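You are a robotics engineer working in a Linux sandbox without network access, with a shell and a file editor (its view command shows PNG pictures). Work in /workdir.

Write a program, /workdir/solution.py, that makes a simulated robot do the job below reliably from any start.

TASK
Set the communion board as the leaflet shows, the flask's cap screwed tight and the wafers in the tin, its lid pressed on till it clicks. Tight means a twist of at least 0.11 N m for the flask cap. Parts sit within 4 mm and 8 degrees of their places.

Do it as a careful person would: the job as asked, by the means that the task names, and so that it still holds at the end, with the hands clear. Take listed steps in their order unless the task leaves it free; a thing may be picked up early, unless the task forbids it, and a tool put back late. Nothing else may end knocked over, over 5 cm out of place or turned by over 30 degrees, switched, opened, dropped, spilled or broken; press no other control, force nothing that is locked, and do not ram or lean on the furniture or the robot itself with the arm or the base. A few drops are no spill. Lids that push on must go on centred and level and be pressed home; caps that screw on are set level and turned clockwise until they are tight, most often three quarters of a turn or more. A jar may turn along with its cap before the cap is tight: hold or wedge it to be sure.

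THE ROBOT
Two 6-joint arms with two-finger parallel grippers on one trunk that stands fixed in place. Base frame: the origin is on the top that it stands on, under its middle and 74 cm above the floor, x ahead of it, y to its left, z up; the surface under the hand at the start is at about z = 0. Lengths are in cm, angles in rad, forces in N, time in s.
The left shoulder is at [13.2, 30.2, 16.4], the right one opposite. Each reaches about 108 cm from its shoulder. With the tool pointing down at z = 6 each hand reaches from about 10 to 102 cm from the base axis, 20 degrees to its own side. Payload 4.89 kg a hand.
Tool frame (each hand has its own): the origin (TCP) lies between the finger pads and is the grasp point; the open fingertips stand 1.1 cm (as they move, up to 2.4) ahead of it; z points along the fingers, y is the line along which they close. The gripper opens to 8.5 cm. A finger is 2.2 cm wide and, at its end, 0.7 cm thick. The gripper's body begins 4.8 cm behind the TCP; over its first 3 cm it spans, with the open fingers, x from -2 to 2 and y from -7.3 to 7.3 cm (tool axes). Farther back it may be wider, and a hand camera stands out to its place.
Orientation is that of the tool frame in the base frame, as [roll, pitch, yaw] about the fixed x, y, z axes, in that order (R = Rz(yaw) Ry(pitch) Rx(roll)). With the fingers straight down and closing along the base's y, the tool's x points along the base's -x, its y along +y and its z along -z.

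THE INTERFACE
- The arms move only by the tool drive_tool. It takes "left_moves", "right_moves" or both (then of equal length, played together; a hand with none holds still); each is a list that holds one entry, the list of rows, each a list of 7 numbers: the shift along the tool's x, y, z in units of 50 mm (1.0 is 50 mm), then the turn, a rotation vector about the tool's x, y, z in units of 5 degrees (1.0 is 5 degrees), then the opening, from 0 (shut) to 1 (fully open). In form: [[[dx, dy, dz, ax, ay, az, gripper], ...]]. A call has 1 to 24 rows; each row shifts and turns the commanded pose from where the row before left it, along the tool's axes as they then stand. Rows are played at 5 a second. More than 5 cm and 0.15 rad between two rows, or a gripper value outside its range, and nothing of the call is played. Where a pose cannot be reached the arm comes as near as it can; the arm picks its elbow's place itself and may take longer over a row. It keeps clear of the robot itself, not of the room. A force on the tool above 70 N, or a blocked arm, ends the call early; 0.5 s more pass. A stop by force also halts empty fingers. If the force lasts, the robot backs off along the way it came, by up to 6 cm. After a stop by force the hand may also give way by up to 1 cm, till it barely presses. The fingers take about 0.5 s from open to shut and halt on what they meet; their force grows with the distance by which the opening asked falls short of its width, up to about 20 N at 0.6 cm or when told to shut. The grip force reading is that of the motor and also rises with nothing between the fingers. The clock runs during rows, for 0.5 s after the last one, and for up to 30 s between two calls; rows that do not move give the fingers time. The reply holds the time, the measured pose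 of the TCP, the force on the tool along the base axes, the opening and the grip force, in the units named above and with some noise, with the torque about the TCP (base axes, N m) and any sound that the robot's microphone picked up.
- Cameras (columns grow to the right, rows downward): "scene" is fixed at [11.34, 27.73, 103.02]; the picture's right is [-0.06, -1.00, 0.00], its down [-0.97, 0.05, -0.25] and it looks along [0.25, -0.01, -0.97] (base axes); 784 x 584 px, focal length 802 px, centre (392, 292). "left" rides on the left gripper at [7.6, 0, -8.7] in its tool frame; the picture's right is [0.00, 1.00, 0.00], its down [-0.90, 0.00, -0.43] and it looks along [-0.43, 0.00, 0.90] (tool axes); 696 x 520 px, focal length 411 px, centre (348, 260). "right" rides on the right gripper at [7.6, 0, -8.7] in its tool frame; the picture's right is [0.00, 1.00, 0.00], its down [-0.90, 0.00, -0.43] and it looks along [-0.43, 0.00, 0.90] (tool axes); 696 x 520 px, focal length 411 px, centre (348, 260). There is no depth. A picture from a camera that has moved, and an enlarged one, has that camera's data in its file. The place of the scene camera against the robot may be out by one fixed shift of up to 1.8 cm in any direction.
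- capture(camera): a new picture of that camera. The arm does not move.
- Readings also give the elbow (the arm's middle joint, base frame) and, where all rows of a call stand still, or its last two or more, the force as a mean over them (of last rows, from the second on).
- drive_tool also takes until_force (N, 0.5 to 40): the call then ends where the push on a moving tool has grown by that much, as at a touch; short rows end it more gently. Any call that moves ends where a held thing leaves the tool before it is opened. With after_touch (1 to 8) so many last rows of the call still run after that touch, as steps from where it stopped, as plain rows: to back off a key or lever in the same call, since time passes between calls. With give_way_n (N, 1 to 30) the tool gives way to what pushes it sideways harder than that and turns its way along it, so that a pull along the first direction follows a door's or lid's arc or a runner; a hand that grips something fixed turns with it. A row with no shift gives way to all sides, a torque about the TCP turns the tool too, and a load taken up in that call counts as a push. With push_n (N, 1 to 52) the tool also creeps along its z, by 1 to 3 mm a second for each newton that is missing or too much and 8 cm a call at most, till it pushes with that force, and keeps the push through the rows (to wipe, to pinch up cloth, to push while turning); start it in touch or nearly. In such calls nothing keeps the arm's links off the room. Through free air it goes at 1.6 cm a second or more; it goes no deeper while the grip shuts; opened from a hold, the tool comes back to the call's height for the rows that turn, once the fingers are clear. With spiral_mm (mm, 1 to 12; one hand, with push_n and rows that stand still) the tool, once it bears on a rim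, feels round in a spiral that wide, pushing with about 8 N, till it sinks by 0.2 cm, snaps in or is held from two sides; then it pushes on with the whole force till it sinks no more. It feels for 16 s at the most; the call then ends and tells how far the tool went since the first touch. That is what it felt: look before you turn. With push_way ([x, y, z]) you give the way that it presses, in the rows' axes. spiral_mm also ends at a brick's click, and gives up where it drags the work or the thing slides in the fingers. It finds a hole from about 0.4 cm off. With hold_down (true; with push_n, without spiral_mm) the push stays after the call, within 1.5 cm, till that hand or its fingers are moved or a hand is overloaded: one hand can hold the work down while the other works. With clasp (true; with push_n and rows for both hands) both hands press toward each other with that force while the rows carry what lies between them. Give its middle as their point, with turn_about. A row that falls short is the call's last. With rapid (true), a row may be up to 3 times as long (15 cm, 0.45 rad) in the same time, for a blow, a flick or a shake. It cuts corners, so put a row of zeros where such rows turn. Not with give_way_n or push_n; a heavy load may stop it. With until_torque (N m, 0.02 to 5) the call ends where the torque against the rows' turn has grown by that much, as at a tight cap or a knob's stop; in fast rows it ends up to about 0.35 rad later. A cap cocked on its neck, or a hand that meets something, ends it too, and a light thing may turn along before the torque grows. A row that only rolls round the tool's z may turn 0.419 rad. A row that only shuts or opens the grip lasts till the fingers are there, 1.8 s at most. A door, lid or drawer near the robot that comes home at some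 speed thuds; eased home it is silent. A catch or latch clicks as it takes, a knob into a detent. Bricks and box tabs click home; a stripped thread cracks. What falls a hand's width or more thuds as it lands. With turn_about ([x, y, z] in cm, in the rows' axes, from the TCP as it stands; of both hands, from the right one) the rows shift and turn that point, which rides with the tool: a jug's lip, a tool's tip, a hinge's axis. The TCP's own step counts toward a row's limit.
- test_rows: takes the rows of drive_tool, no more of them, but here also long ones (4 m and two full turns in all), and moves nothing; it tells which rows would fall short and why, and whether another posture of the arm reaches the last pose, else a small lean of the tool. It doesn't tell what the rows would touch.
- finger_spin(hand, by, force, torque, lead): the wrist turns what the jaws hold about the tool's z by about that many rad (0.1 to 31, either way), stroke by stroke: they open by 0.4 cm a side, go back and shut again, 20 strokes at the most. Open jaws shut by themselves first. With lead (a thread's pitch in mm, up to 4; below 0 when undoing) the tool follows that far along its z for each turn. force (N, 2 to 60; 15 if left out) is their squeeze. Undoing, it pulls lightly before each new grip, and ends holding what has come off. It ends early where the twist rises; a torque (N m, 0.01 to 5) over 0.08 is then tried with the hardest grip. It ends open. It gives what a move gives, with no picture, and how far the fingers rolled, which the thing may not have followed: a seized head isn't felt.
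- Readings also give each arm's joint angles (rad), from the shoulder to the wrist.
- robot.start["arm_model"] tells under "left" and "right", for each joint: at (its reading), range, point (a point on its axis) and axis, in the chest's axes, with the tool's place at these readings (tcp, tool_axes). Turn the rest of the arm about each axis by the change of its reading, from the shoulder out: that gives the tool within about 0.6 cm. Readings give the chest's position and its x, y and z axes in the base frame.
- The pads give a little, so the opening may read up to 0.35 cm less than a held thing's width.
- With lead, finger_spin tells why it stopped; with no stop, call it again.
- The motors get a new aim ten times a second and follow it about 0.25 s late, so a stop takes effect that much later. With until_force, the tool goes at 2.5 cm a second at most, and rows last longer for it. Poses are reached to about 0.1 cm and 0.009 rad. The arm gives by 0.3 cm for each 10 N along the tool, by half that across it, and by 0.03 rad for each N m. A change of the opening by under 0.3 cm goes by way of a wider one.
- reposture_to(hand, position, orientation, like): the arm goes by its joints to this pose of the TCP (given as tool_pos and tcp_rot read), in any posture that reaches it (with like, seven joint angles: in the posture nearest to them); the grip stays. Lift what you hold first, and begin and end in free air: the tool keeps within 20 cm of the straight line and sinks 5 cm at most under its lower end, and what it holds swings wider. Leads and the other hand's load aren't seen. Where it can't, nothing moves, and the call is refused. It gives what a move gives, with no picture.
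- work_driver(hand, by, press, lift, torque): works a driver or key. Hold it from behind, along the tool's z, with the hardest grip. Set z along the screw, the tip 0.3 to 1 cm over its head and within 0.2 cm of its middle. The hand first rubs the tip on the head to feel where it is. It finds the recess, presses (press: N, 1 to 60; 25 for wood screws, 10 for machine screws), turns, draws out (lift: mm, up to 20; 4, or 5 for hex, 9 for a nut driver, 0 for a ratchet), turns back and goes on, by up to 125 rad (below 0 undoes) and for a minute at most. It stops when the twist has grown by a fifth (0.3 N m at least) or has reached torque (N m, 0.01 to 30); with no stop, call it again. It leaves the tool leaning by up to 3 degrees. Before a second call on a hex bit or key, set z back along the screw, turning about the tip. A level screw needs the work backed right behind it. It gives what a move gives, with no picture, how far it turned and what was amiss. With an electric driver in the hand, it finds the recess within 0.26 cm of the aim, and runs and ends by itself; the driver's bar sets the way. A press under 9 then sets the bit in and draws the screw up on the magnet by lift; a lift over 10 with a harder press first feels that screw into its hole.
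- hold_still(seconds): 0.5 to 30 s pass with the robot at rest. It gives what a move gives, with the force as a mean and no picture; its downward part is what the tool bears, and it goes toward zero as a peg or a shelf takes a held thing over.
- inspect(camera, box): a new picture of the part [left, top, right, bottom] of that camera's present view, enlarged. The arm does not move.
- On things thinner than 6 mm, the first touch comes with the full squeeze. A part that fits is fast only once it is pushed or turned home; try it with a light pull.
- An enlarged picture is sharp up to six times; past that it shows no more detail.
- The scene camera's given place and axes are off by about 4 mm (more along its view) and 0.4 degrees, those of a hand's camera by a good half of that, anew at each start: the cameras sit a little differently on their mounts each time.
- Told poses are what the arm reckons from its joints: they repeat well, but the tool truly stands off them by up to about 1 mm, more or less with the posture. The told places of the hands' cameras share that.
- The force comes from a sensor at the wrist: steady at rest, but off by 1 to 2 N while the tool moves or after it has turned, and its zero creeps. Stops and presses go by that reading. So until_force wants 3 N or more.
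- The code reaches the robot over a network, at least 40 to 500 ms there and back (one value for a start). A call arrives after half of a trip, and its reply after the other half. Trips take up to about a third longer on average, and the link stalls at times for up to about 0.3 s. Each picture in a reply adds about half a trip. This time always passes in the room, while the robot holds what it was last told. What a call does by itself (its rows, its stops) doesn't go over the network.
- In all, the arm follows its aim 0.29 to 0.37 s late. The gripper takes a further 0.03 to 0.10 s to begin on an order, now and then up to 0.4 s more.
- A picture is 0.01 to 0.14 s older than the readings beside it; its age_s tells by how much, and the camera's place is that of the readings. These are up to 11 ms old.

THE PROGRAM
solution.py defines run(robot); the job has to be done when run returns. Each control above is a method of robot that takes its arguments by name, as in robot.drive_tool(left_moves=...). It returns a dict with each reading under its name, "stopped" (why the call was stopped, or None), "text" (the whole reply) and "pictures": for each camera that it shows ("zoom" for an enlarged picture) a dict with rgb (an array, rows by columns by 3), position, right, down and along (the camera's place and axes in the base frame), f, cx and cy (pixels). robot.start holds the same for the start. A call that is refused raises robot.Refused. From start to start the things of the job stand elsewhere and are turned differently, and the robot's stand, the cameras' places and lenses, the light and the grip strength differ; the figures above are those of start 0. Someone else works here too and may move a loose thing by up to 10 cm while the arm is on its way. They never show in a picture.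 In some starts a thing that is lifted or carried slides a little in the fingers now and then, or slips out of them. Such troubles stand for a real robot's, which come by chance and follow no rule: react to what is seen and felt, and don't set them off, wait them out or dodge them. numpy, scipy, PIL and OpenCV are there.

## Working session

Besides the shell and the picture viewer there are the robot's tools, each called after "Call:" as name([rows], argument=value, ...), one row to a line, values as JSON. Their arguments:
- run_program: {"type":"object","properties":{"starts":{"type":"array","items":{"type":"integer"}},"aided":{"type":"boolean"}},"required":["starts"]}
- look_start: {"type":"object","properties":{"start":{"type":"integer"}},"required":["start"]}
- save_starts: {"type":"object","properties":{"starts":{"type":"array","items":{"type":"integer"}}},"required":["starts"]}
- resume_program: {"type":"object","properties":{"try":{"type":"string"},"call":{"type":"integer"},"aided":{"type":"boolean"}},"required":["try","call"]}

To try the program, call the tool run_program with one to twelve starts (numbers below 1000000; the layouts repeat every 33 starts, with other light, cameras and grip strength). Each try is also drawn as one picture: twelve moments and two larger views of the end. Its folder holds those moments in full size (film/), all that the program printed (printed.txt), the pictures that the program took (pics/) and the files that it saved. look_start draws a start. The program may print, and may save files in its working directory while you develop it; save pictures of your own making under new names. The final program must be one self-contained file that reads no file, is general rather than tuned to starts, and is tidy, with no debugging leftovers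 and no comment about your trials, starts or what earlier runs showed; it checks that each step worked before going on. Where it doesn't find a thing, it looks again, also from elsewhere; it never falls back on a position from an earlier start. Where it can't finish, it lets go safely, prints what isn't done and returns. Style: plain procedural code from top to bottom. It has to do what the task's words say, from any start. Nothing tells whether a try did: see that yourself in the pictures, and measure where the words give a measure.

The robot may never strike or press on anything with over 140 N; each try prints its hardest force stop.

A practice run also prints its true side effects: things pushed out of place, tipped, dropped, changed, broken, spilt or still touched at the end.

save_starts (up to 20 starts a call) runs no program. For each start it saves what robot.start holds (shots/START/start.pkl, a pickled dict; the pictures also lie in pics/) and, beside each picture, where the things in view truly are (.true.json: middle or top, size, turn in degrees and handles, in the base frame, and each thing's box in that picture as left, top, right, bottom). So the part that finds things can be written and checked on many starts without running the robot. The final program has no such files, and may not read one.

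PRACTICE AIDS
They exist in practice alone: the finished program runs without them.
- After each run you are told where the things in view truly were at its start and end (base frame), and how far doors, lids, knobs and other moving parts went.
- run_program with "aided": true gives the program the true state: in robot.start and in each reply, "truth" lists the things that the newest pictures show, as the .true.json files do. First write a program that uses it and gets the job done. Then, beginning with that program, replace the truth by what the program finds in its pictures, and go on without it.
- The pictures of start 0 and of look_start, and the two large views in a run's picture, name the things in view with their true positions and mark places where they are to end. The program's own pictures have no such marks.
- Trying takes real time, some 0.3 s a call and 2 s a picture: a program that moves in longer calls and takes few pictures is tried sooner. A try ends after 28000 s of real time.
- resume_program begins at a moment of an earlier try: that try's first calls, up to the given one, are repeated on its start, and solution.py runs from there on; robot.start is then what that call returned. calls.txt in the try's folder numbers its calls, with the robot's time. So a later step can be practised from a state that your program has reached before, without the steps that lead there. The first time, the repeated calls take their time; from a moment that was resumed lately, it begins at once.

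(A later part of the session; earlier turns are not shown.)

Call:
run_program(starts=[2046,2048,2049,2051,2052,2053,2054,2055,2057,2058,2059,2060])

```text
start 2046: the program ran to its end; ended at 685 s after 456 calls; force stops 0; side effects: none; picture: runs/045_start2046/film.png
truly, at the start (base frame, cm): communion board middle [30.6, 14.3, 1.2], turned -90.0 degrees; communion cup middle [40.6, 32.3, 1.9], turned 28.0 degrees; communion cup middle [43.1, 15.0, 1.9], turned 11.0 degrees; communion cup middle [43.1, 25.2, 1.9], turned 177.0 degrees; communion cup middle [48.5, 9.3, 1.9], turned -108.0 degrees; juice flask middle [18.3, 16.6, 3.9], turned 123.0 degrees; bread tin middle [10.0, 24.3, 1.5], turned 25.0 degrees; wafer pack middle [48.6, 23.7, 1.7], turned 170.0 degrees; footed plate middle [39.6, 53.4, 1.7], turned 134.0 degrees; brass cross middle [42.5, 45.8, 5.3], turned 171.0 degrees; flask cap middle [40.4, 39.2, 0.8], turned -156.0 degrees; tin lid middle [30.7, 36.4, 0.9], turned 15.0 degrees; ink cartridge middle [41.5, -7.2, 5.0], turned -90.0 degrees; ink cartridge middle [41.5, -12.8, 5.0], turned -90.0 degrees; cartridge block middle [41.5, -10.0, 1.4], turned -90.0 degrees; filling stand middle [29.0, -9.0, 1.9], turned -90.0 degrees
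truly, at the end (base frame, cm): communion board middle [30.5, 14.3, 1.2], turned -90.0 degrees; communion cup middle [26.3, 22.6, 2.7], turned 43.0 degrees; communion cup middle [26.3, 16.9, 2.7], turned 11.0 degrees; communion cup middle [26.3, 11.5, 2.7], turned 149.0 degrees; communion cup middle [26.4, 5.9, 2.7], turned 177.0 degrees; juice flask middle [33.5, 23.5, 4.7], turned 110.0 degrees; bread tin middle [33.6, 5.5, 2.3], turned -124.0 degrees; footed plate middle [33.6, 12.7, 2.5], turned 135.0 degrees; brass cross middle [33.4, 18.5, 6.1], turned -89.0 degrees; flask cap middle [33.5, 23.5, 8.2], turned 82.0 degrees; tin lid middle [33.6, 5.5, 4.1], turned -16.0 degrees
The board is set.

start 2048: the program ran to its end; ended at 1675 s after 1047 calls; force stops 0; side effects: none; picture: runs/045_start2048/film.png
truly, at the start (base frame, cm): communion board middle [30.2, 17.0, 1.2], turned -92.0 degrees; communion cup middle [47.3, 28.6, 1.9], turned 111.0 degrees; communion cup middle [43.4, 18.0, 1.9], turned -62.0 degrees; communion cup middle [44.6, 9.7, 1.9], turned -42.0 degrees; communion cup middle [42.7, 2.8, 1.9], turned -160.0 degrees; juice flask middle [32.9, 37.0, 3.9], turned 139.0 degrees; bread tin middle [44.2, 36.5, 1.5], turned 142.0 degrees; wafer pack middle [22.9, 52.1, 1.7], turned -34.0 degrees; footed plate middle [43.2, 45.1, 1.7], turned 104.0 degrees; brass cross middle [18.1, 31.5, 5.3], turned -83.0 degrees; flask cap middle [15.5, 19.0, 0.8], turned 144.0 degrees; tin lid middle [20.1, 44.3, 0.9], turned 123.0 degrees; ink cartridge middle [41.5, -7.2, 5.0], turned -90.0 degrees; ink cartridge middle [41.5, -12.8, 5.0], turned -90.0 degrees; cartridge block middle [41.5, -10.0, 1.4], turned -90.0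 degrees; communion leaflet middle [61.9, 25.5, 13.3], turned -90.0 degrees
truly, at the end (base frame, cm): communion board middle [30.1, 17.0, 1.2], turned -91.0 degrees; communion cup middle [25.7, 8.7, 2.7], turned -26.0 degrees; communion cup middle [26.1, 25.4, 2.7], turned -20.0 degrees; communion cup middle [25.9, 14.2, 2.7], turned -43.0 degrees; communion cup middle [26.0, 19.8, 2.7], turned -148.0 degrees; juice flask middle [33.3, 26.0, 4.7], turned -107.0 degrees; bread tin middle [32.9, 8.1, 2.3], turned 95.0 degrees; footed plate middle [33.0, 15.2, 2.5], turned 74.0 degrees; brass cross middle [33.2, 21.1, 6.1], turned 88.0 degrees; flask cap middle [33.2, 25.9, 9.4], turned 49.0 degrees; tin lid middle [32.9, 8.1, 4.1], turned 137.0 degrees
Setback: the cap did not show where last seen.
Setback: the cap did not show in place.
Setback: the cap did not go into place.
Setback: the cap did not go into place.
Setback: the cap did not go into place.
Setback: the cap did not go into place.
Setback: the cross did not sit properly in the fingers.
Setback: the cross showed a little off the place last seen.
Setback: the cap does not sit in its place.
Not done: cap.

start 2049: the program ran to its end; ended at 1022 s after 517 calls; force stops 0; side effects: none; picture: runs/045_start2049/film.png
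truly, at the start (base frame, cm): communion board middle [22.1, 14.9, 1.2], turned 83.0 degrees; communion cup middle [34.1, 6.8, 1.9], turned -155.0 degrees; communion cup middle [4.4, 24.2, 1.9], turned 70.0 degrees; communion cup middle [44.7, 9.4, 1.9], turned -49.0 degrees; juice flask middle [17.8, 40.6, 3.9], turned 0.0 degrees; bread tin middle [26.9, 35.9, 1.5], turned -121.0 degrees; wafer pack middle [32.8, 44.0, 1.7], turned 7.0 degrees; footed plate middle [51.8, 52.7, 1.7], turned 94.0 degrees; brass cross middle [45.3, 18.0, 5.3], turned 159.0 degrees; tin lid middle [26.2, 50.4, 0.9], turned 0.0 degrees; marker leaflet middle [62.1, -18.0, 13.3], turned -90.0 degrees; marker cap middle [45.5, -28.0, 1.7], turned 90.0 degrees; marker cap middle [45.5, -22.0, 1.7], turned 90.0 degrees; oak plinth middle [21.5, 69.0, 2.2], turned -90.0 degrees; ledge bar middle [7.5, 69.0, 0.7], turned -88.0 degrees; ink cartridge middle [41.5, -12.8, 5.0], turned -90.0 degrees
truly, at the end (base frame, cm): communion board middle [22.2, 14.9, 1.2], turned 83.0 degrees; communion cup middle [26.0, 11.7, 2.7], turned -162.0 degrees; communion cup middle [27.3, 22.7, 2.7], turned 36.0 degrees; communion cup middle [25.2, 6.1, 2.7], turned 59.0 degrees; communion cup middle [26.7, 17.2, 2.7], turned 24.0 degrees; juice flask middle [18.1, 6.1, 4.7], turned -147.0 degrees; bread tin middle [20.3, 24.0, 2.3], turned -159.0 degrees; footed plate middle [19.4, 16.8, 2.5], turned 34.0 degrees; brass cross middle [18.6, 11.2, 6.1], turned 83.0 degrees; flask cap middle [18.1, 6.1, 8.2], turned 49.0 degrees; tin lid middle [20.3, 24.0, 4.1], turned 94.0 degrees
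Setback: the lid slipped out of the fingers.
The board is set.

start 2051: the program ran to its end; ended at 701 s after 420 calls; force stops 0; side effects: none; picture: runs/045_start2051/film.png
truly, at the start (base frame, cm): communion board middle [28.8, 14.3, 1.2], turned -88.0 degrees; communion cup middle [45.9, 28.8, 1.9], turned -22.0 degrees; communion cup middle [39.6, 24.1, 1.9], turned -159.0 degrees; communion cup middle [42.2, 18.6, 1.9], turned -81.0 degrees; communion cup middle [44.6, 5.1, 1.9], turned 171.0 degrees; juice flask middle [14.5, 23.1, 3.9], turned -3.0 degrees; bread tin middle [31.5, 49.8, 1.5], turned 0.0 degrees; wafer pack middle [34.9, 42.9, 1.7], turned 172.0 degrees; footed plate middle [42.5, 52.6, 1.7], turned -28.0 degrees; brass cross middle [31.9, 36.3, 5.3], turned 117.0 degrees; flask cap middle [25.7, 35.3, 0.8], turned -150.0 degrees; tin lid middle [17.5, 34.1, 0.9], turned 4.0 degrees; ink cartridge middle [41.5, -7.2, 5.0], turned -90.0 degrees; bible stand leaflet middle [45.4, 81.0, 13.3], turned -90.0 degrees; notched side middle [24.1, 88.0, 7.6], turned -90.0 degrees; communion leaflet middle [61.9, 25.5, 13.3], turned -90.0 degrees
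truly, at the end (base frame, cm): communion board middle [28.8, 14.3, 1.2], turned -88.0 degrees; communion cup middle [24.9, 5.8, 2.7], turned -95.0 degrees; communion cup middle [24.6, 17.0, 2.7], turned -130.0 degrees; communion cup middle [24.4, 22.6, 2.7], turned -165.0 degrees; communion cup middle [24.7, 11.4, 2.7], turned -171.0 degrees; juice flask middle [31.5, 23.7, 4.7], turned -109.0 degrees; bread tin middle [32.1, 5.7, 2.3], turned -150.0 degrees; footed plate middle [31.8, 12.9, 2.5], turned -39.0 degrees; brass cross middle [31.6, 18.6, 6.1], turned 92.0 degrees; flask cap middle [31.5, 23.7, 8.2], turned 52.0 degrees; tin lid middle [32.2, 5.7, 4.2], turned 153.0 degrees
The board is set.

start 2052: the program ran to its end; ended at 799 s after 430 calls; force stops 0; side effects: none; picture: runs/045_start2052/film.png
truly, at the start (base frame, cm): communion board middle [30.0, 19.5, 1.2], turned -90.0 degrees; communion cup middle [22.1, 36.0, 1.9], turned 78.0 degrees; communion cup middle [37.3, 37.9, 1.9], turned 58.0 degrees; communion cup middle [41.9, 5.7, 1.9], turned 109.0 degrees; communion cup middle [43.7, 11.5, 1.9], turned 40.0 degrees; juice flask middle [43.9, 18.3, 3.9], turned 74.0 degrees; bread tin middle [29.1, 40.7, 1.5], turned 44.0 degrees; wafer pack middle [35.2, 48.3, 1.7], turned 66.0 degrees; footed plate middle [43.7, 48.2, 1.7], turned -82.0 degrees; brass cross middle [48.2, 29.3, 5.3], turned 88.0 degrees; flask cap middle [16.4, 18.3, 0.8], turned 7.0 degrees; tin lid middle [42.0, 27.7, 0.9], turned -126.0 degrees; ink cartridge middle [41.5, -2.2, 5.0], turned -90.0 degrees; ink cartridge middle [41.5, -7.8, 5.0], turned -90.0 degrees; cartridge block middle [41.5, -5.0, 1.4], turned -90.0 degrees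; marker leaflet middle [61.9, -13.0, 13.3], turned -90.0 degrees
truly, at the end (base frame, cm): communion board middle [30.0, 19.5, 1.2], turned -90.0 degrees; communion cup middle [25.8, 11.1, 2.7], turned 80.0 degrees; communion cup middle [25.9, 28.0, 2.7], turned -30.0 degrees; communion cup middle [25.8, 16.8, 2.7], turned 81.0 degrees; communion cup middle [25.9, 22.4, 2.7], turned 54.0 degrees; juice flask middle [33.0, 28.8, 4.7], turned -4.0 degrees; bread tin middle [33.0, 10.8, 2.3], turned 14.0 degrees; footed plate middle [33.1, 17.9, 2.5], turned -128.0 degrees; brass cross middle [33.0, 23.7, 6.1], turned 90.0 degrees; flask cap middle [33.0, 28.8, 8.2], turned -176.0 degrees; tin lid middle [33.0, 10.8, 4.1], turned 128.0 degrees
The board is set.

start 2053: the program ran to its end; ended at 1021 s after 509 calls; force stops 0; side effects: none; picture: runs/045_start2053/film.png
truly, at the start (base frame, cm): communion board middle [25.5, 18.7, 1.2], turned -91.0 degrees; communion cup middle [36.8, 15.5, 1.9], turned -164.0 degrees; communion cup middle [36.7, 27.2, 1.9], turned 179.0 degrees; communion cup middle [37.8, 6.1, 1.9], turned -147.0 degrees; communion cup middle [42.9, 15.7, 1.9], turned 19.0 degrees; juice flask middle [35.3, 50.0, 3.9], turned -148.0 degrees; bread tin middle [18.4, 40.3, 1.5], turned -82.0 degrees; wafer pack middle [40.5, 40.4, 1.7], turned -73.0 degrees; footed plate middle [33.8, 58.6, 1.7], turned -108.0 degrees; brass cross middle [27.7, 38.0, 5.3], turned -75.0 degrees; flask cap middle [13.4, 24.0, 0.8], turned -96.0 degrees; tin lid middle [26.9, 49.0, 0.9], turned 44.0 degrees; ink cartridge middle [36.5, -2.2, 5.0], turned -90.0 degrees; marker leaflet middle [56.9, -13.0, 13.3], turned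 -90.0 degrees; ink cartridge middle [36.5, -7.8, 5.0], turned -90.0 degrees; cartridge block middle [36.5, -5.0, 1.4], turned -90.0 degrees
truly, at the end (base frame, cm): communion board middle [25.6, 18.7, 1.2], turned -91.0 degrees; communion cup middle [21.6, 27.1, 2.7], turned -152.0 degrees; communion cup middle [21.4, 21.6, 2.7], turned -120.0 degrees; communion cup middle [21.1, 10.4, 2.7], turned -128.0 degrees; communion cup middle [21.4, 16.1, 2.7], turned -72.0 degrees; juice flask middle [28.8, 27.9, 4.7], turned 159.0 degrees; bread tin middle [28.3, 9.9, 2.3], turned 7.0 degrees; footed plate middle [28.5, 17.0, 2.5], turned 130.0 degrees; brass cross middle [28.6, 22.9, 6.1], turned -91.0 degrees; flask cap middle [28.8, 27.9, 8.2], turned 69.0 degrees; tin lid middle [28.3, 9.9, 4.1], turned 146.0 degrees
Setback: the wafers did not show where last seen.
Setback: the wafers slipped out of the fingers.
The board is set.

start 2054: the program ran to its end; ended at 1200 s after 797 calls; force stops 0; side effects: none; picture: runs/045_start2054/film.png
truly, at the start (base frame, cm): communion board middle [21.6, 20.0, 1.2], turned 1.0 degrees; communion cup middle [47.7, 30.2, 1.9], turned -125.0 degrees; communion cup middle [39.4, 7.5, 1.9], turned -156.0 degrees; communion cup middle [41.0, 13.6, 1.9], turned 41.0 degrees; juice flask middle [36.4, 32.6, 3.9], turned 172.0 degrees; bread tin middle [18.8, 34.3, 1.5], turned -46.0 degrees; footed plate middle [40.6, 57.0, 1.7], turned 113.0 degrees; brass cross middle [43.5, 37.2, 5.3], turned 4.0 degrees; flask cap middle [39.3, 19.1, 0.8], turned -170.0 degrees; tin lid middle [31.5, 43.9, 0.9], turned -40.0 degrees; bible stand leaflet middle [45.3, 86.0, 13.3], turned -90.0 degrees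; ink cartridge middle [41.5, -2.2, 5.0], turned -90.0 degrees; notched side middle [24.1, 93.0, 7.6], turned -90.0 degrees; notched side middle [24.1, 99.0, 7.6], turned -90.0 degrees; ink cartridge middle [41.5, -7.8, 5.0], turned -90.0 degrees; cartridge block middle [41.5, -5.0, 1.4], turned -90.0 degrees
truly, at the end (base frame, cm): communion board middle [21.6, 20.0, 1.2], turned 1.0 degrees; communion cup middle [13.3, 15.7, 2.7], turned 44.0 degrees; communion cup middle [30.1, 16.1, 2.7], turned -106.0 degrees; communion cup middle [24.4, 15.9, 2.7], turned 130.0 degrees; communion cup middle [18.9, 15.7, 2.7], turned -3.0 degrees; juice flask middle [12.3, 22.9, 4.7], turned -177.0 degrees; bread tin middle [30.3, 23.2, 2.3], turned -150.0 degrees; footed plate middle [23.1, 23.0, 2.5], turned 54.0 degrees; brass cross middle [17.3, 23.0, 6.1], turned 1.0 degrees; flask cap middle [12.3, 22.9, 8.2], turned -171.0 degrees; tin lid middle [30.3, 23.2, 4.1], turned 6.0 degrees
Setback: the cup slipped out of the fingers.
Setback: the cup slipped out of the fingers.
Setback: there is no way to set the cup down.
Setback: there is no way to set the cup down.
The board is set.

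start 2055: the program ran to its end; ended at 755 s after 463 calls; force stops 0; side effects: none; picture: runs/045_start2055/film.png
truly, at the start (base frame, cm): communion board middle [21.9, 13.9, 1.2], turned 17.0 degrees; communion cup middle [37.2, 38.1, 1.9], turned 72.0 degrees; communion cup middle [45.5, 15.7, 1.9], turned 156.0 degrees; communion cup middle [42.4, 2.2, 1.9], turned 56.0 degrees; communion cup middle [29.9, 28.2, 1.9], turned -179.0 degrees; juice flask middle [44.8, 28.6, 3.9], turned -12.0 degrees; bread tin middle [29.4, 51.0, 1.5], turned -33.0 degrees; wafer pack middle [36.8, 30.5, 1.7], turned -32.0 degrees; footed plate middle [29.6, 38.8, 1.7], turned -159.0 degrees; brass cross middle [42.3, 9.0, 5.3], turned -112.0 degrees; flask cap middle [44.6, 49.7, 0.8], turned 164.0 degrees; tin lid middle [18.0, 30.3, 0.9], turned 152.0 degrees; ink cartridge middle [41.5, -7.2, 5.0], turned -90.0 degrees; ink cartridge middle [41.5, -12.8, 5.0], turned -90.0 degrees; cartridge block middle [41.5, -10.0, 1.4], turned -90.0 degrees; bible stand leaflet middle [45.4, 81.0, 13.3], turned -90.0 degrees
truly, at the end (base frame, cm): communion board middle [21.9, 13.9, 1.2], turned 17.0 degrees; communion cup middle [15.2, 7.4, 2.7], turned 27.0 degrees; communion cup middle [25.8, 10.8, 2.7], turned 126.0 degrees; communion cup middle [31.2, 12.4, 2.7], turned 89.0 degrees; communion cup middle [20.5, 9.0, 2.7], turned -134.0 degrees; juice flask middle [12.3, 14.1, 4.7], turned 118.0 degrees; bread tin middle [29.5, 19.4, 2.3], turned 15.0 degrees; footed plate middle [22.6, 17.2, 2.5], turned -156.0 degrees; brass cross middle [17.1, 15.6, 6.1], turned 17.0 degrees; flask cap middle [12.3, 14.1, 8.2], turned -14.0 degrees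; tin lid middle [29.5, 19.5, 4.2], turned 77.0 degrees
The board is set.

start 2057: the program ran to its end; ended at 743 s after 486 calls; force stops 0; side effects: none; picture: runs/045_start2057/film.png
truly, at the start (base frame, cm): communion board middle [24.1, 8.1, 1.2], turned 175.0 degrees; communion cup middle [45.2, 9.4, 1.9], turned 75.0 degrees; communion cup middle [36.3, 23.1, 1.9], turned 6.0 degrees; communion cup middle [43.4, 2.2, 1.9], turned 47.0 degrees; juice flask middle [26.4, 39.4, 3.9], turned 78.0 degrees; bread tin middle [38.9, 36.4, 1.5], turned -8.0 degrees; wafer pack middle [30.6, 21.0, 1.7], turned -68.0 degrees; footed plate middle [19.0, 42.5, 1.7], turned 3.0 degrees; brass cross middle [34.0, 54.1, 5.3], turned 8.0 degrees; flask cap middle [26.9, 47.3, 0.8], turned 141.0 degrees; tin lid middle [43.4, 53.7, 0.9], turned -99.0 degrees; marker leaflet middle [62.1, -18.0, 13.3], turned -90.0 degrees; notched side middle [24.1, 94.0, 7.6], turned -90.0 degrees; notched side middle [24.1, 88.0, 7.6], turned -90.0 degrees; parts block middle [24.0, 94.5, 0.9], turned -90.0 degrees; bible stand leaflet middle [45.4, 81.0, 13.3], turned -90.0 degrees
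truly, at the end (base frame, cm): communion board middle [24.1, 8.1, 1.2], turned 175.0 degrees; communion cup middle [21.6, 12.5, 2.7], turned 68.0 degrees; communion cup middle [16.1, 13.0, 2.7], turned 149.0 degrees; communion cup middle [32.8, 11.5, 2.7], turned 16.0 degrees; communion cup middle [27.2, 12.0, 2.7], turned 40.0 degrees; juice flask middle [33.1, 4.3, 4.7], turned -78.0 degrees; footed plate middle [22.3, 5.3, 2.5], turned 28.0 degrees; brass cross middle [28.0, 4.7, 6.1], turned -5.0 degrees; flask cap middle [33.1, 4.3, 8.2], turned -29.0 degrees; tin lid middle [15.1, 5.9, 4.1], turned 166.0 degrees
Setback: the cap slipped out of the fingers.
The board is set.

start 2058: the program ran to its end; ended at 633 s after 405 calls; force stops 0; side effects: none; picture: runs/045_start2058/film.png
truly, at the start (base frame, cm): communion board middle [19.5, 9.7, 1.2], turned 113.0 degrees; communion cup middle [29.6, 44.0, 1.9], turned -156.0 degrees; communion cup middle [35.9, 38.2, 1.9], turned -44.0 degrees; communion cup middle [35.9, 11.8, 1.9], turned -103.0 degrees; communion cup middle [40.7, 5.7, 1.9], turned -143.0 degrees; juice flask middle [29.1, 35.2, 3.9], turned 105.0 degrees; bread tin middle [20.2, 43.1, 1.5], turned 134.0 degrees; footed plate middle [41.7, 46.7, 1.7], turned -159.0 degrees; brass cross middle [31.4, 27.6, 5.3], turned 136.0 degrees; flask cap middle [40.9, 18.0, 0.8], turned -144.0 degrees; tin lid middle [19.3, 31.3, 0.9], turned 173.0 degrees; marker leaflet middle [56.9, -23.0, 13.3], turned -90.0 degrees; marker cap middle [40.5, -27.0, 1.7], turned 90.0 degrees; marker cap middle [40.5, -33.0, 1.7], turned 90.0 degrees; ink cartridge middle [36.5, -17.8, 5.0], turned -90.0 degrees; marker tip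 middle [34.0, -27.0, 2.8], turned 90.0 degrees
truly, at the end (base frame, cm): communion board middle [19.5, 9.7, 1.2], turned 113.0 degrees; communion cup middle [20.0, 19.0, 2.7], turned -164.0 degrees; communion cup middle [26.6, 3.7, 2.7], turned -141.0 degrees; communion cup middle [24.4, 8.8, 2.7], turned -139.0 degrees; communion cup middle [22.3, 13.8, 2.7], turned -29.0 degrees; juice flask middle [20.4, 0.1, 4.7], turned -87.0 degrees; footed plate middle [16.1, 9.9, 2.5], turned -99.0 degrees; brass cross middle [18.4, 4.6, 6.1], turned 113.0 degrees; flask cap middle [20.4, 0.1, 8.2], turned -24.0 degrees; tin lid middle [13.2, 16.5, 4.2], turned 164.0 degrees
The board is set.

start 2059: the program ran to its end; ended at 776 s after 467 calls; force stops 0; side effects: none; picture: runs/045_start2059/film.png
truly, at the start (base frame, cm): communion board middle [20.0, 18.3, 1.2], turned 71.0 degrees; communion cup middle [35.8, 23.1, 1.9], turned -97.0 degrees; communion cup middle [41.0, 11.7, 1.9], turned 94.0 degrees; communion cup middle [44.3, 18.3, 1.9], turned 90.0 degrees; communion cup middle [46.3, 2.6, 1.9], turned -46.0 degrees; juice flask middle [16.0, 37.6, 3.9], turned -115.0 degrees; bread tin middle [35.8, 39.0, 1.5], turned -90.0 degrees; wafer pack middle [34.5, 46.7, 1.7], turned 112.0 degrees; footed plate middle [45.3, 48.2, 1.7], turned 95.0 degrees; brass cross middle [34.6, 13.5, 5.3], turned 112.0 degrees; flask cap middle [42.9, 26.6, 0.8], turned 72.0 degrees; tin lid middle [22.2, 45.7, 0.9], turned -49.0 degrees; marker leaflet middle [62.0, -18.1, 13.3], turned -90.0 degrees; notched side middle [24.1, 88.0, 7.6], turned -90.0 degrees; notched side middle [24.1, 94.0, 7.6], turned -90.0 degrees; marker cap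 middle [45.5, -22.0, 1.7], turned 90.0 degrees
truly, at the end (base frame, cm): communion board middle [20.0, 17.9, 1.2], turned 70.0 degrees; communion cup middle [21.0, 8.6, 2.7], turned -175.0 degrees; communion cup middle [24.9, 19.1, 2.7], turned -150.0 degrees; communion cup middle [22.9, 13.8, 2.7], turned 54.0 degrees; communion cup middle [26.8, 24.3, 2.7], turned -125.0 degrees; juice flask middle [14.1, 10.3, 4.7], turned 172.0 degrees; bread tin middle [20.1, 27.2, 2.3], turned 42.0 degrees; wafer pack middle [20.3, 27.2, 2.9], turned -165.0 degrees; footed plate middle [17.6, 20.4, 2.5], turned -44.0 degrees; brass cross middle [15.7, 14.9, 6.1], turned 71.0 degrees; flask cap middle [14.1, 10.3, 8.2], turned 50.0 degrees; tin lid middle [20.1, 27.2, 4.1], turned -112.0 degrees
The board is set.

start 2060: the program ran to its end; ended at 877 s after 525 calls; force stops 0; side effects: none; picture: runs/045_start2060/film.png
truly, at the start (base frame, cm): communion board middle [20.4, 10.8, 1.2], turned 174.0 degrees; communion cup middle [46.5, 26.2, 1.9], turned -180.0 degrees; communion cup middle [23.2, 23.9, 1.9], turned -137.0 degrees; communion cup middle [44.0, 39.7, 1.9], turned -137.0 degrees; communion cup middle [42.6, 1.2, 1.9], turned -68.0 degrees; juice flask middle [41.1, 12.0, 3.9], turned 86.0 degrees; bread tin middle [33.7, 28.7, 1.5], turned 25.0 degrees; wafer pack middle [41.0, 28.1, 1.7], turned 178.0 degrees; footed plate middle [50.1, 52.5, 1.7], turned 16.0 degrees; brass cross middle [41.4, 49.4, 5.3], turned -75.0 degrees; flask cap middle [14.3, 34.0, 0.8], turned -135.0 degrees; tin lid middle [34.5, 40.9, 0.9], turned -32.0 degrees; bible stand leaflet middle [45.4, 81.0, 13.3], turned -90.0 degrees; notched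 side middle [24.1, 88.0, 7.6], turned -90.0 degrees; notched side middle [24.1, 94.0, 7.6], turned -90.0 degrees; ink cartridge middle [41.5, -7.2, 5.0], turned -90.0 degrees
truly, at the end (base frame, cm): communion board middle [20.0, 10.9, 1.2], turned 173.0 degrees; communion cup middle [23.2, 14.6, 2.7], turned -155.0 degrees; communion cup middle [12.1, 16.0, 2.7], turned -160.0 degrees; communion cup middle [28.8, 14.0, 2.7], turned -114.0 degrees; communion cup middle [17.6, 15.4, 2.7], turned -74.0 degrees; juice flask middle [28.8, 6.8, 4.7], turned -58.0 degrees; footed plate middle [18.1, 8.0, 2.5], turned -113.0 degrees; brass cross middle [23.8, 7.4, 6.1], turned -7.0 degrees; flask cap middle [28.8, 6.8, 8.2], turned -113.0 degrees; tin lid middle [11.0, 8.9, 4.1], turned -23.0 degrees
Setback: the cross did not show in place.
The board is set.
```

```bash
cd /workdir; cat tmp/lg.sh; cat dev/trace.py; sh tmp/lg.sh 045_start2048 170 | head -150
```

```text
#!/bin/sh
# short log of a run
grep -v "cand\|  see\|hold [GC]\|landing\|^\[[0-9 ]*\]     " runs/$1/log.txt | cut -c1-${2:-200}


# ================= development tracing (not part of the final file)
import pickle as _pk, time as _tm, traceback as _tb
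np.set_printoptions(precision=2,suppress=True,linewidth=220)
_L=[]; _P=[]; _S={}
def _log(*a):
    c=_S.get('cell'); _L.append('[%d %.0f] '%(_S.get('n',0),c['reading']['time_s'] if c else 0)+' '.join(str(x) for x in a))
def _state(cell):
    return _pk.loads(_pk.dumps({k:({a:b for a,b in v.items() if a not in('pictures','text')} if k=='reading' else v.astype(np.int8) if k=='clutter' else v) for k,v in cell.items() if k not in('robot','views','leeway','tints')}))
class _R:
    def __init__(s,r): s.r=r; s.start=r.start; s.Refused=r.Refused
    def __getattr__(s,name):
        def f(**kw):
            _S['n']=_S.get('n',0)+1
            r=getattr(s.r,name)(**kw)
            if name=='capture':
                p={k:v for k,v in r['pictures'][kw['camera']].items() if k!='rgb'}
                _P.append(dict(pic=p,cam=kw['camera'],call=_S['n'],cell=_state(_S['cell']),truth=r.get('truth'),by=[x.name for x in _tb.extract_stack() if x.name!='g'][-3]))
            elif name=='test_rows':
                if 'fall short' in r['text']: _log('  test_rows:',r['text'][:200])
            else:
                h='left' if 'left_moves' in kw else 'right'
                ex={k:v for k,v in kw.items() if 'moves' not in k}
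                if ex or r['stopped'] or r.get('heard') or 'out of reach' in r['text']:
                    _log('   ',h[0],ex,r[h+'_tool_pos'],'F',r[h+'_ft_force'],'Tz',r[h+'_torque'][2],'g',r[h+'_finger_gap'],(r['stopped'] or '').replace('the force on the tool changed by as much as was asked','touch').split('): ')[-1].split('; the comm')[0][:70],r.get('heard') or '',[v[:150] for k,v in r.items() if 'out of reach' in k or 'spiral' in k] or '')
            return r
        return f
def _wrap(name,after=None,before=None):
    f=globals()[name]
    def g(*a,**k):
        b=before(*a,**k) if before else None; t=_tm.process_time()
        r=f(*a,**k); _S['dt']=_tm.process_time()-t; _S['b']=b
        if after: after(r,*a,**k)
        return r
    globals()[name]=g
def _th(t): return '%s%s'%(t['kind'],t['pose'])
_wrap('attempt',before=lambda c,a,*x:(_S.update(cell=c),_log('==',a.__name__,*x)))
_wrap('recover',before=lambda c:_log('!! SETBACK',__import__('sys').exc_info()[1]))
_wrap('take_stock',lambda r,c,*a:_log('stock %.1fs'%_S['dt'],len(c['views']),'views',*[_th(t) for t in c['things'][_S['b']:]],'missing',missing_kinds(c)),lambda c,*a:len(c['things']))
_wrap('candidates',lambda r,v,k,g,t=0,**kw:_log('   cand',k,'%.2f'%t,*['%.2f/%.1f(%.0f,%.0f)'%(s,w,*p[:2]) for s,w,p in r[:6 if k=='cup' else 3]]))
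_wrap('calibrate',lambda r,c,h:_log('calib',h,c['mount'][h][:3],np.degrees(c['mount'][h][3:]),c['board']['pose']))
_wrap('plan_step',lambda r,c,s:_log('plan %.1fs'%_S['dt'],_th(r[0]),r[1]['hand'],'cost %.1f'%r[1]['cost'],'pick',r[1]['pick'],'park %.2f'%r[1]['park'][3],'' if r[1]['goal']['step'] else 'ASIDE'))
_wrap('find_route',lambda r,c,h,g:_log('  route',h,g,None if r is None else len(r),'%.1fs'%_S['dt']) if r is None or _S['dt']>2 else None)
def _rec(r,c,v,t,extra=(),reach=1):
    s,w=likeness([v],t['kind'],r[0],others=[*others_than(c,t),*extra])
    _log('  see',t['kind'],(r[0]-t['pose'])[:4],'%.2f/%.1f'%(s[0],w[0]),'' if r[1] else 'NO')
_wrap('recognise',_rec)
_wrap('check_hold',lambda r,c,h,v,p:_log('  hold',{GRIPPED:'G',CARRIED:'C',BUMPED:'B'}[p],c['load'][h]['kind'],c['load'][h]['hold']-_S['b'],'%.2f'%held_likeness(v,c['load'][h]['kind'],part_at(hand_pose(c,h),c['load'][h]['hold']),np.zeros((1,3)))[0],'gap',finger_gap(c,h)),lambda c,h,v,p:c['load'][h]['hold'].copy())
_wrap('line_up',lambda r,c,h,g:_log('  landing',r))
_wrap('tighten',lambda r,*a:_log('twist',r))
_F=[]
_wrap('find_route',lambda r,c,h,g:_F.append((_S['n'],_state(c),h,g)) if r is None else None)
_run=run
def run(robot):
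    import faulthandler,resource; faulthandler.enable(open('fault.txt','w'))
    try: _run(_R(robot))
    finally:
        _log('peak MB',resource.getrusage(0).ru_maxrss//1024,'cpu',int(_tm.process_time()),'limits',resource.getrlimit(resource.RLIMIT_AS),resource.getrlimit(resource.RLIMIT_CPU))
        open('log.txt','w').write('\n'.join(_L)+'\n'); _pk.dump(_P,open('data.pkl','wb')); _pk.dump(_F,open('fails.pkl','wb'))
[0 0] == survey
[17 25]   route right [40.   30.   31.    3.14  0.  ] None 0.0s
[32 50] calib right [ 0.03  0.19 -0.38] [ 0.21 -0.1   0.1 ] [29.99 17.02 -0.03  4.68 -0.  ]
[32 50] stock 11.5s 9 views cap[15.25 18.98 -0.    0.02  0.  ] lid[19.86 44.28 -0.    0.02 -0.  ] tin[44.02 36.49 -0.   -0.01 -0.  ] plate[43.03 45.13 -0.   -0.   -0.  ] 
[32 50] == do_step ('flask', (-9.2, 3.0), 0.8, 2.4)
[32 50] plan 0.1s flask[32.72 37.   -0.   -0.01 -0.  ] right cost 1.5 pick [32.72 37.    4.71  5.23  0.  ] park 0.32 
[63 106] == do_step ('cap', (-9.2, 3.0), 7.4, 8.6)
[63 106] plan 0.5s cap[15.25 18.98 -0.    0.02  0.  ] left cost 5.0 pick [15.54 18.71  2.89  5.51  0.26] park 0.00 ASIDE
[80 135] calib left [0.04 0.1  0.23] [-0.14 -0.08 -0.04] [29.99 16.97  0.02  4.68  0.  ]
[80 135] plan 0.3s cap[15.25 18.98 -0.    0.02  0.  ] left cost 1.9 pick [15.05 18.64  2.89  4.21  0.26] park 0.00 ASIDE
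[106 168] plan 0.1s cap[12.   12.03  0.   -2.75  0.  ] left cost 1.2 pick [12.   12.03  2.69 -2.48  0.  ] park 0.00 
[109 172] !! SETBACK the cap did not show where last seen
[113 180] == do_step ('cap', (-9.2, 3.0), 7.4, 8.6)
[116 184] stock 0.2s 3 views missing ['cap']
[120 191] stock 1.2s 4 views cap[ 6.53  5.35 -0.    0.02  0.  ] missing []
[120 191] plan 0.6s cap[ 6.53  5.35 -0.    0.02  0.  ] left cost 5.4 pick [ 6.81  5.63  2.89  3.94 -0.26] park 0.00 ASIDE
[147 230] plan 0.1s cap[14.02  4.03  0.   -2.35  0.  ] left cost 1.4 pick [14.02  4.03  2.69  3.67  0.  ] park 0.00 
[174 267] !! SETBACK the cap did not show in place
[188 296] == do_step ('cap', (-9.2, 3.0), 7.4, 8.6)
[191 300] stock 0.3s 2 views cap[31.28 21.13  2.4  -0.   -0.  ] missing []
[191 300] plan 0.1s cap[31.28 21.13  2.4  -0.   -0.  ] left cost 2.8 pick [31.28 21.13  5.09  1.04  0.  ] park 0.00 
[217 330]   hold B cap [ 0.08  0.    0.    0.   -0.06] 0.77 gap 2.6
[234 365]   hold B cap [0.05 0.   0.   0.   0.  ] 0.79 gap 2.6
[251 400]   hold B cap [-0.05  0.   -0.    0.    0.  ] 0.81 gap 2.6
[268 434]   hold B cap [ 0.05 -0.05  0.    0.    0.  ] 0.81 gap 2.6
[268 434] !! SETBACK the cap did not go into place
[285 464] == do_step ('cap', (-9.2, 3.0), 7.4, 8.6)
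[285 464] plan 0.1s cap[16.08 13.97  0.   -2.75  0.  ] left cost 1.0 pick [16.08 13.97  2.69 -0.66  0.  ] park 0.00 
[314 499]   hold B cap [ 0.08  0.1   0.    0.   -0.06] 0.81 gap 2.6
[331 534]   hold B cap [0.05 0.   0.   0.   0.  ] 0.82 gap 2.6
[348 568]   hold B cap [-0.05  0.   -0.    0.    0.  ] 0.84 gap 2.6
[365 603]   hold B cap [ 0.  0. -0.  0.  0.] 0.82 gap 2.6
[365 603] !! SETBACK the cap did not go into place
[384 635] == do_step ('cap', (-9.2, 3.0), 7.4, 8.6)
[384 635] plan 0.1s cap[16.01 14.05  0.   -2.74  0.  ] left cost 1.1 pick [16.01 14.05  2.69 -1.17  0.  ] park 0.00 
[414 673]   hold B cap [-0.07  0.    0.    0.   -0.06] 0.79 gap 2.6
[430 707]   hold B cap [0.05 0.   0.   0.   0.  ] 0.79 gap 2.6
[447 741]   hold B cap [0.05 0.   0.   0.   0.  ] 0.81 gap 2.6
[464 776]   hold B cap [-0.05  0.   -0.    0.    0.  ] 0.80 gap 2.6
[464 776] !! SETBACK the cap did not go into place
[481 806] == do_step ('cap', (-9.2, 3.0), 7.4, 8.6)
[481 806] plan 0.1s cap[15.96 14.01  0.   -2.75  0.  ] left cost 1.1 pick [15.96 14.01  2.69 -0.13  0.  ] park 0.00 
[511 842]   hold B cap [ 0.03  0.    0.    0.   -0.06] 0.82 gap 2.6
[526 874]   hold B cap [0.05 0.   0.   0.   0.  ] 0.79 gap 2.6
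[541 906]   hold B cap [0. 0. 0. 0. 0.] 0.81 gap 2.6
[558 941]   hold B cap [0. 0. 0. 0. 0.] 0.83 gap 2.6
[558 941] !! SETBACK the cap did not go into place
[577 972] == do_step ('cap', (-9.2, 3.0), 7.4, 8.6)
[577 972] plan 0.1s cap[16.   13.98  0.   -2.75  0.  ] left cost 1.1 pick [16.   13.98  2.69 -1.71  0.  ] park 0.00 
[645 1084] twist True
[645 1084] == do_step ('tin', (8.8, 3.0), 0.8, 2.4)
[645 1084] plan 0.2s tin[44.02 36.49 -0.   -0.01 -0.  ] left cost 2.4 pick [44.02 36.49  3.34  5.75  0.  ] park 0.00 
[673 1122] == do_step ('wafers', (8.8, 3.0), 1.25, 3.8)
[673 1122] plan 1.0s wafers[22.65 52.01 -0.    0.02  0.  ] right cost 9.2 pick [22.77 51.59  4.73  4.99  0.26] park 0.33 
[704 1173] == do_step ('lid', (8.8, 3.0), 3.3, 3.8)
[704 1173] plan 1.1s lid[19.86 44.28 -0.    0.02 -0.  ] right cost 5.7 pick [20.12 44.29  2.56  3.17 -0.26] park 0.33 ASIDE
[732 1216] plan 0.2s lid[13.95 13.93  0.    2.36  0.  ] left cost 3.8 pick [13.95 13.93  2.34  3.93  0.  ] park 0.00 
[773 1276] == do_step ('plate', (1.6, 3.0), 0.8, 2.4)
[773 1276] plan 0.2s plate[43.03 45.13 -0.   -0.   -0.  ] left cost 3.4 pick [43.1  44.99  3.7   5.23  0.26] park 0.00 
[801 1316] == do_step ('cross', (-4.2, 3.0), 0.8, 2.4)
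[801 1316] plan 0.3s cross[17.84 31.52 -0.    1.71 -0.  ] left cost 4.2 pick [17.88 31.25  8.17  4.85  0.52] park 0.00 
[818 1342] !! SETBACK the cross did not sit properly in the fingers
[840 1376] == do_step ('cross', (-4.2, 3.0), 0.8, 2.4)
[840 1376] plan 0.1s cross[16.11 14.08  0.    0.39  0.  ] left cost 0.2 pick [16.11 14.08  8.25  0.39  0.  ] park 0.00 
[843 1381] !! SETBACK the cross showed a little off the place last seen
[843 1381] == do_step ('cross', (-4.2, 3.0), 0.8, 2.4)
[843 1381] plan 0.1s cross[15.44 13.77 -0.    0.4  -0.  ] left cost 0.2 pick [15.44 13.77  8.25  0.4   0.  ] park 0.00 
[872 1416]   hold B cross [-0.1  0.   0.   0.   0. ] 0.83 gap 0.6
[887 1436] == do_step ('cup', (-8.4, -4.2), 0.8, 2.4)
[887 1436] plan 0.6s cup[43.24 17.99  0.   -0.02 -0.  ] left cost 1.5 pick [43.24 17.99  4.6   1.55  0.  ] park 0.00 
[918 1475]   hold B cup [-0.7  -0.05  0.    0.    0.  ] 0.53 gap 3.08
[934 1504] == do_step ('cup', (-2.8, -4.2), 0.8, 2.4)
[934 1504] plan 0.3s cup[42.54  2.81  0.   -0.    0.  ] left cost 1.4 pick [42.54  2.81  4.6   2.09  0.  ] park 0.00 
[962 1541] == do_step ('cup', (2.8, -4.2), 0.8, 2.4)
[962 1541] plan 0.3s cup[44.43  9.75  0.    0.02  0.  ] left cost 1.8 pick [44.43  9.75  4.6   2.11  0.  ] park 0.00 
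[990 1577] == do_step ('cup', (8.4, -4.2), 0.8, 2.4)
[990 1577] plan 0.2s cup[47.06 28.6  -0.    0.   -0.  ] left cost 2.3 pick [47.06 28.6   4.6   0.    0.  ] park 0.00 
[1017 1616] == check_board
[1032 1649] == do_step ('cap', (-9.2, 3.0), 7.4, 8.6)
[1035 1653] stock 1.6s 2 views cap[33.11 26.06  7.99  4.69  0.  ] missing []
[1038 1658] !! SETBACK the cap does not sit in its place
[1041 1661] == check_board
[1047 1675] peak MB 285 cpu 111 limits (-1, -1) (-1, -1)
```

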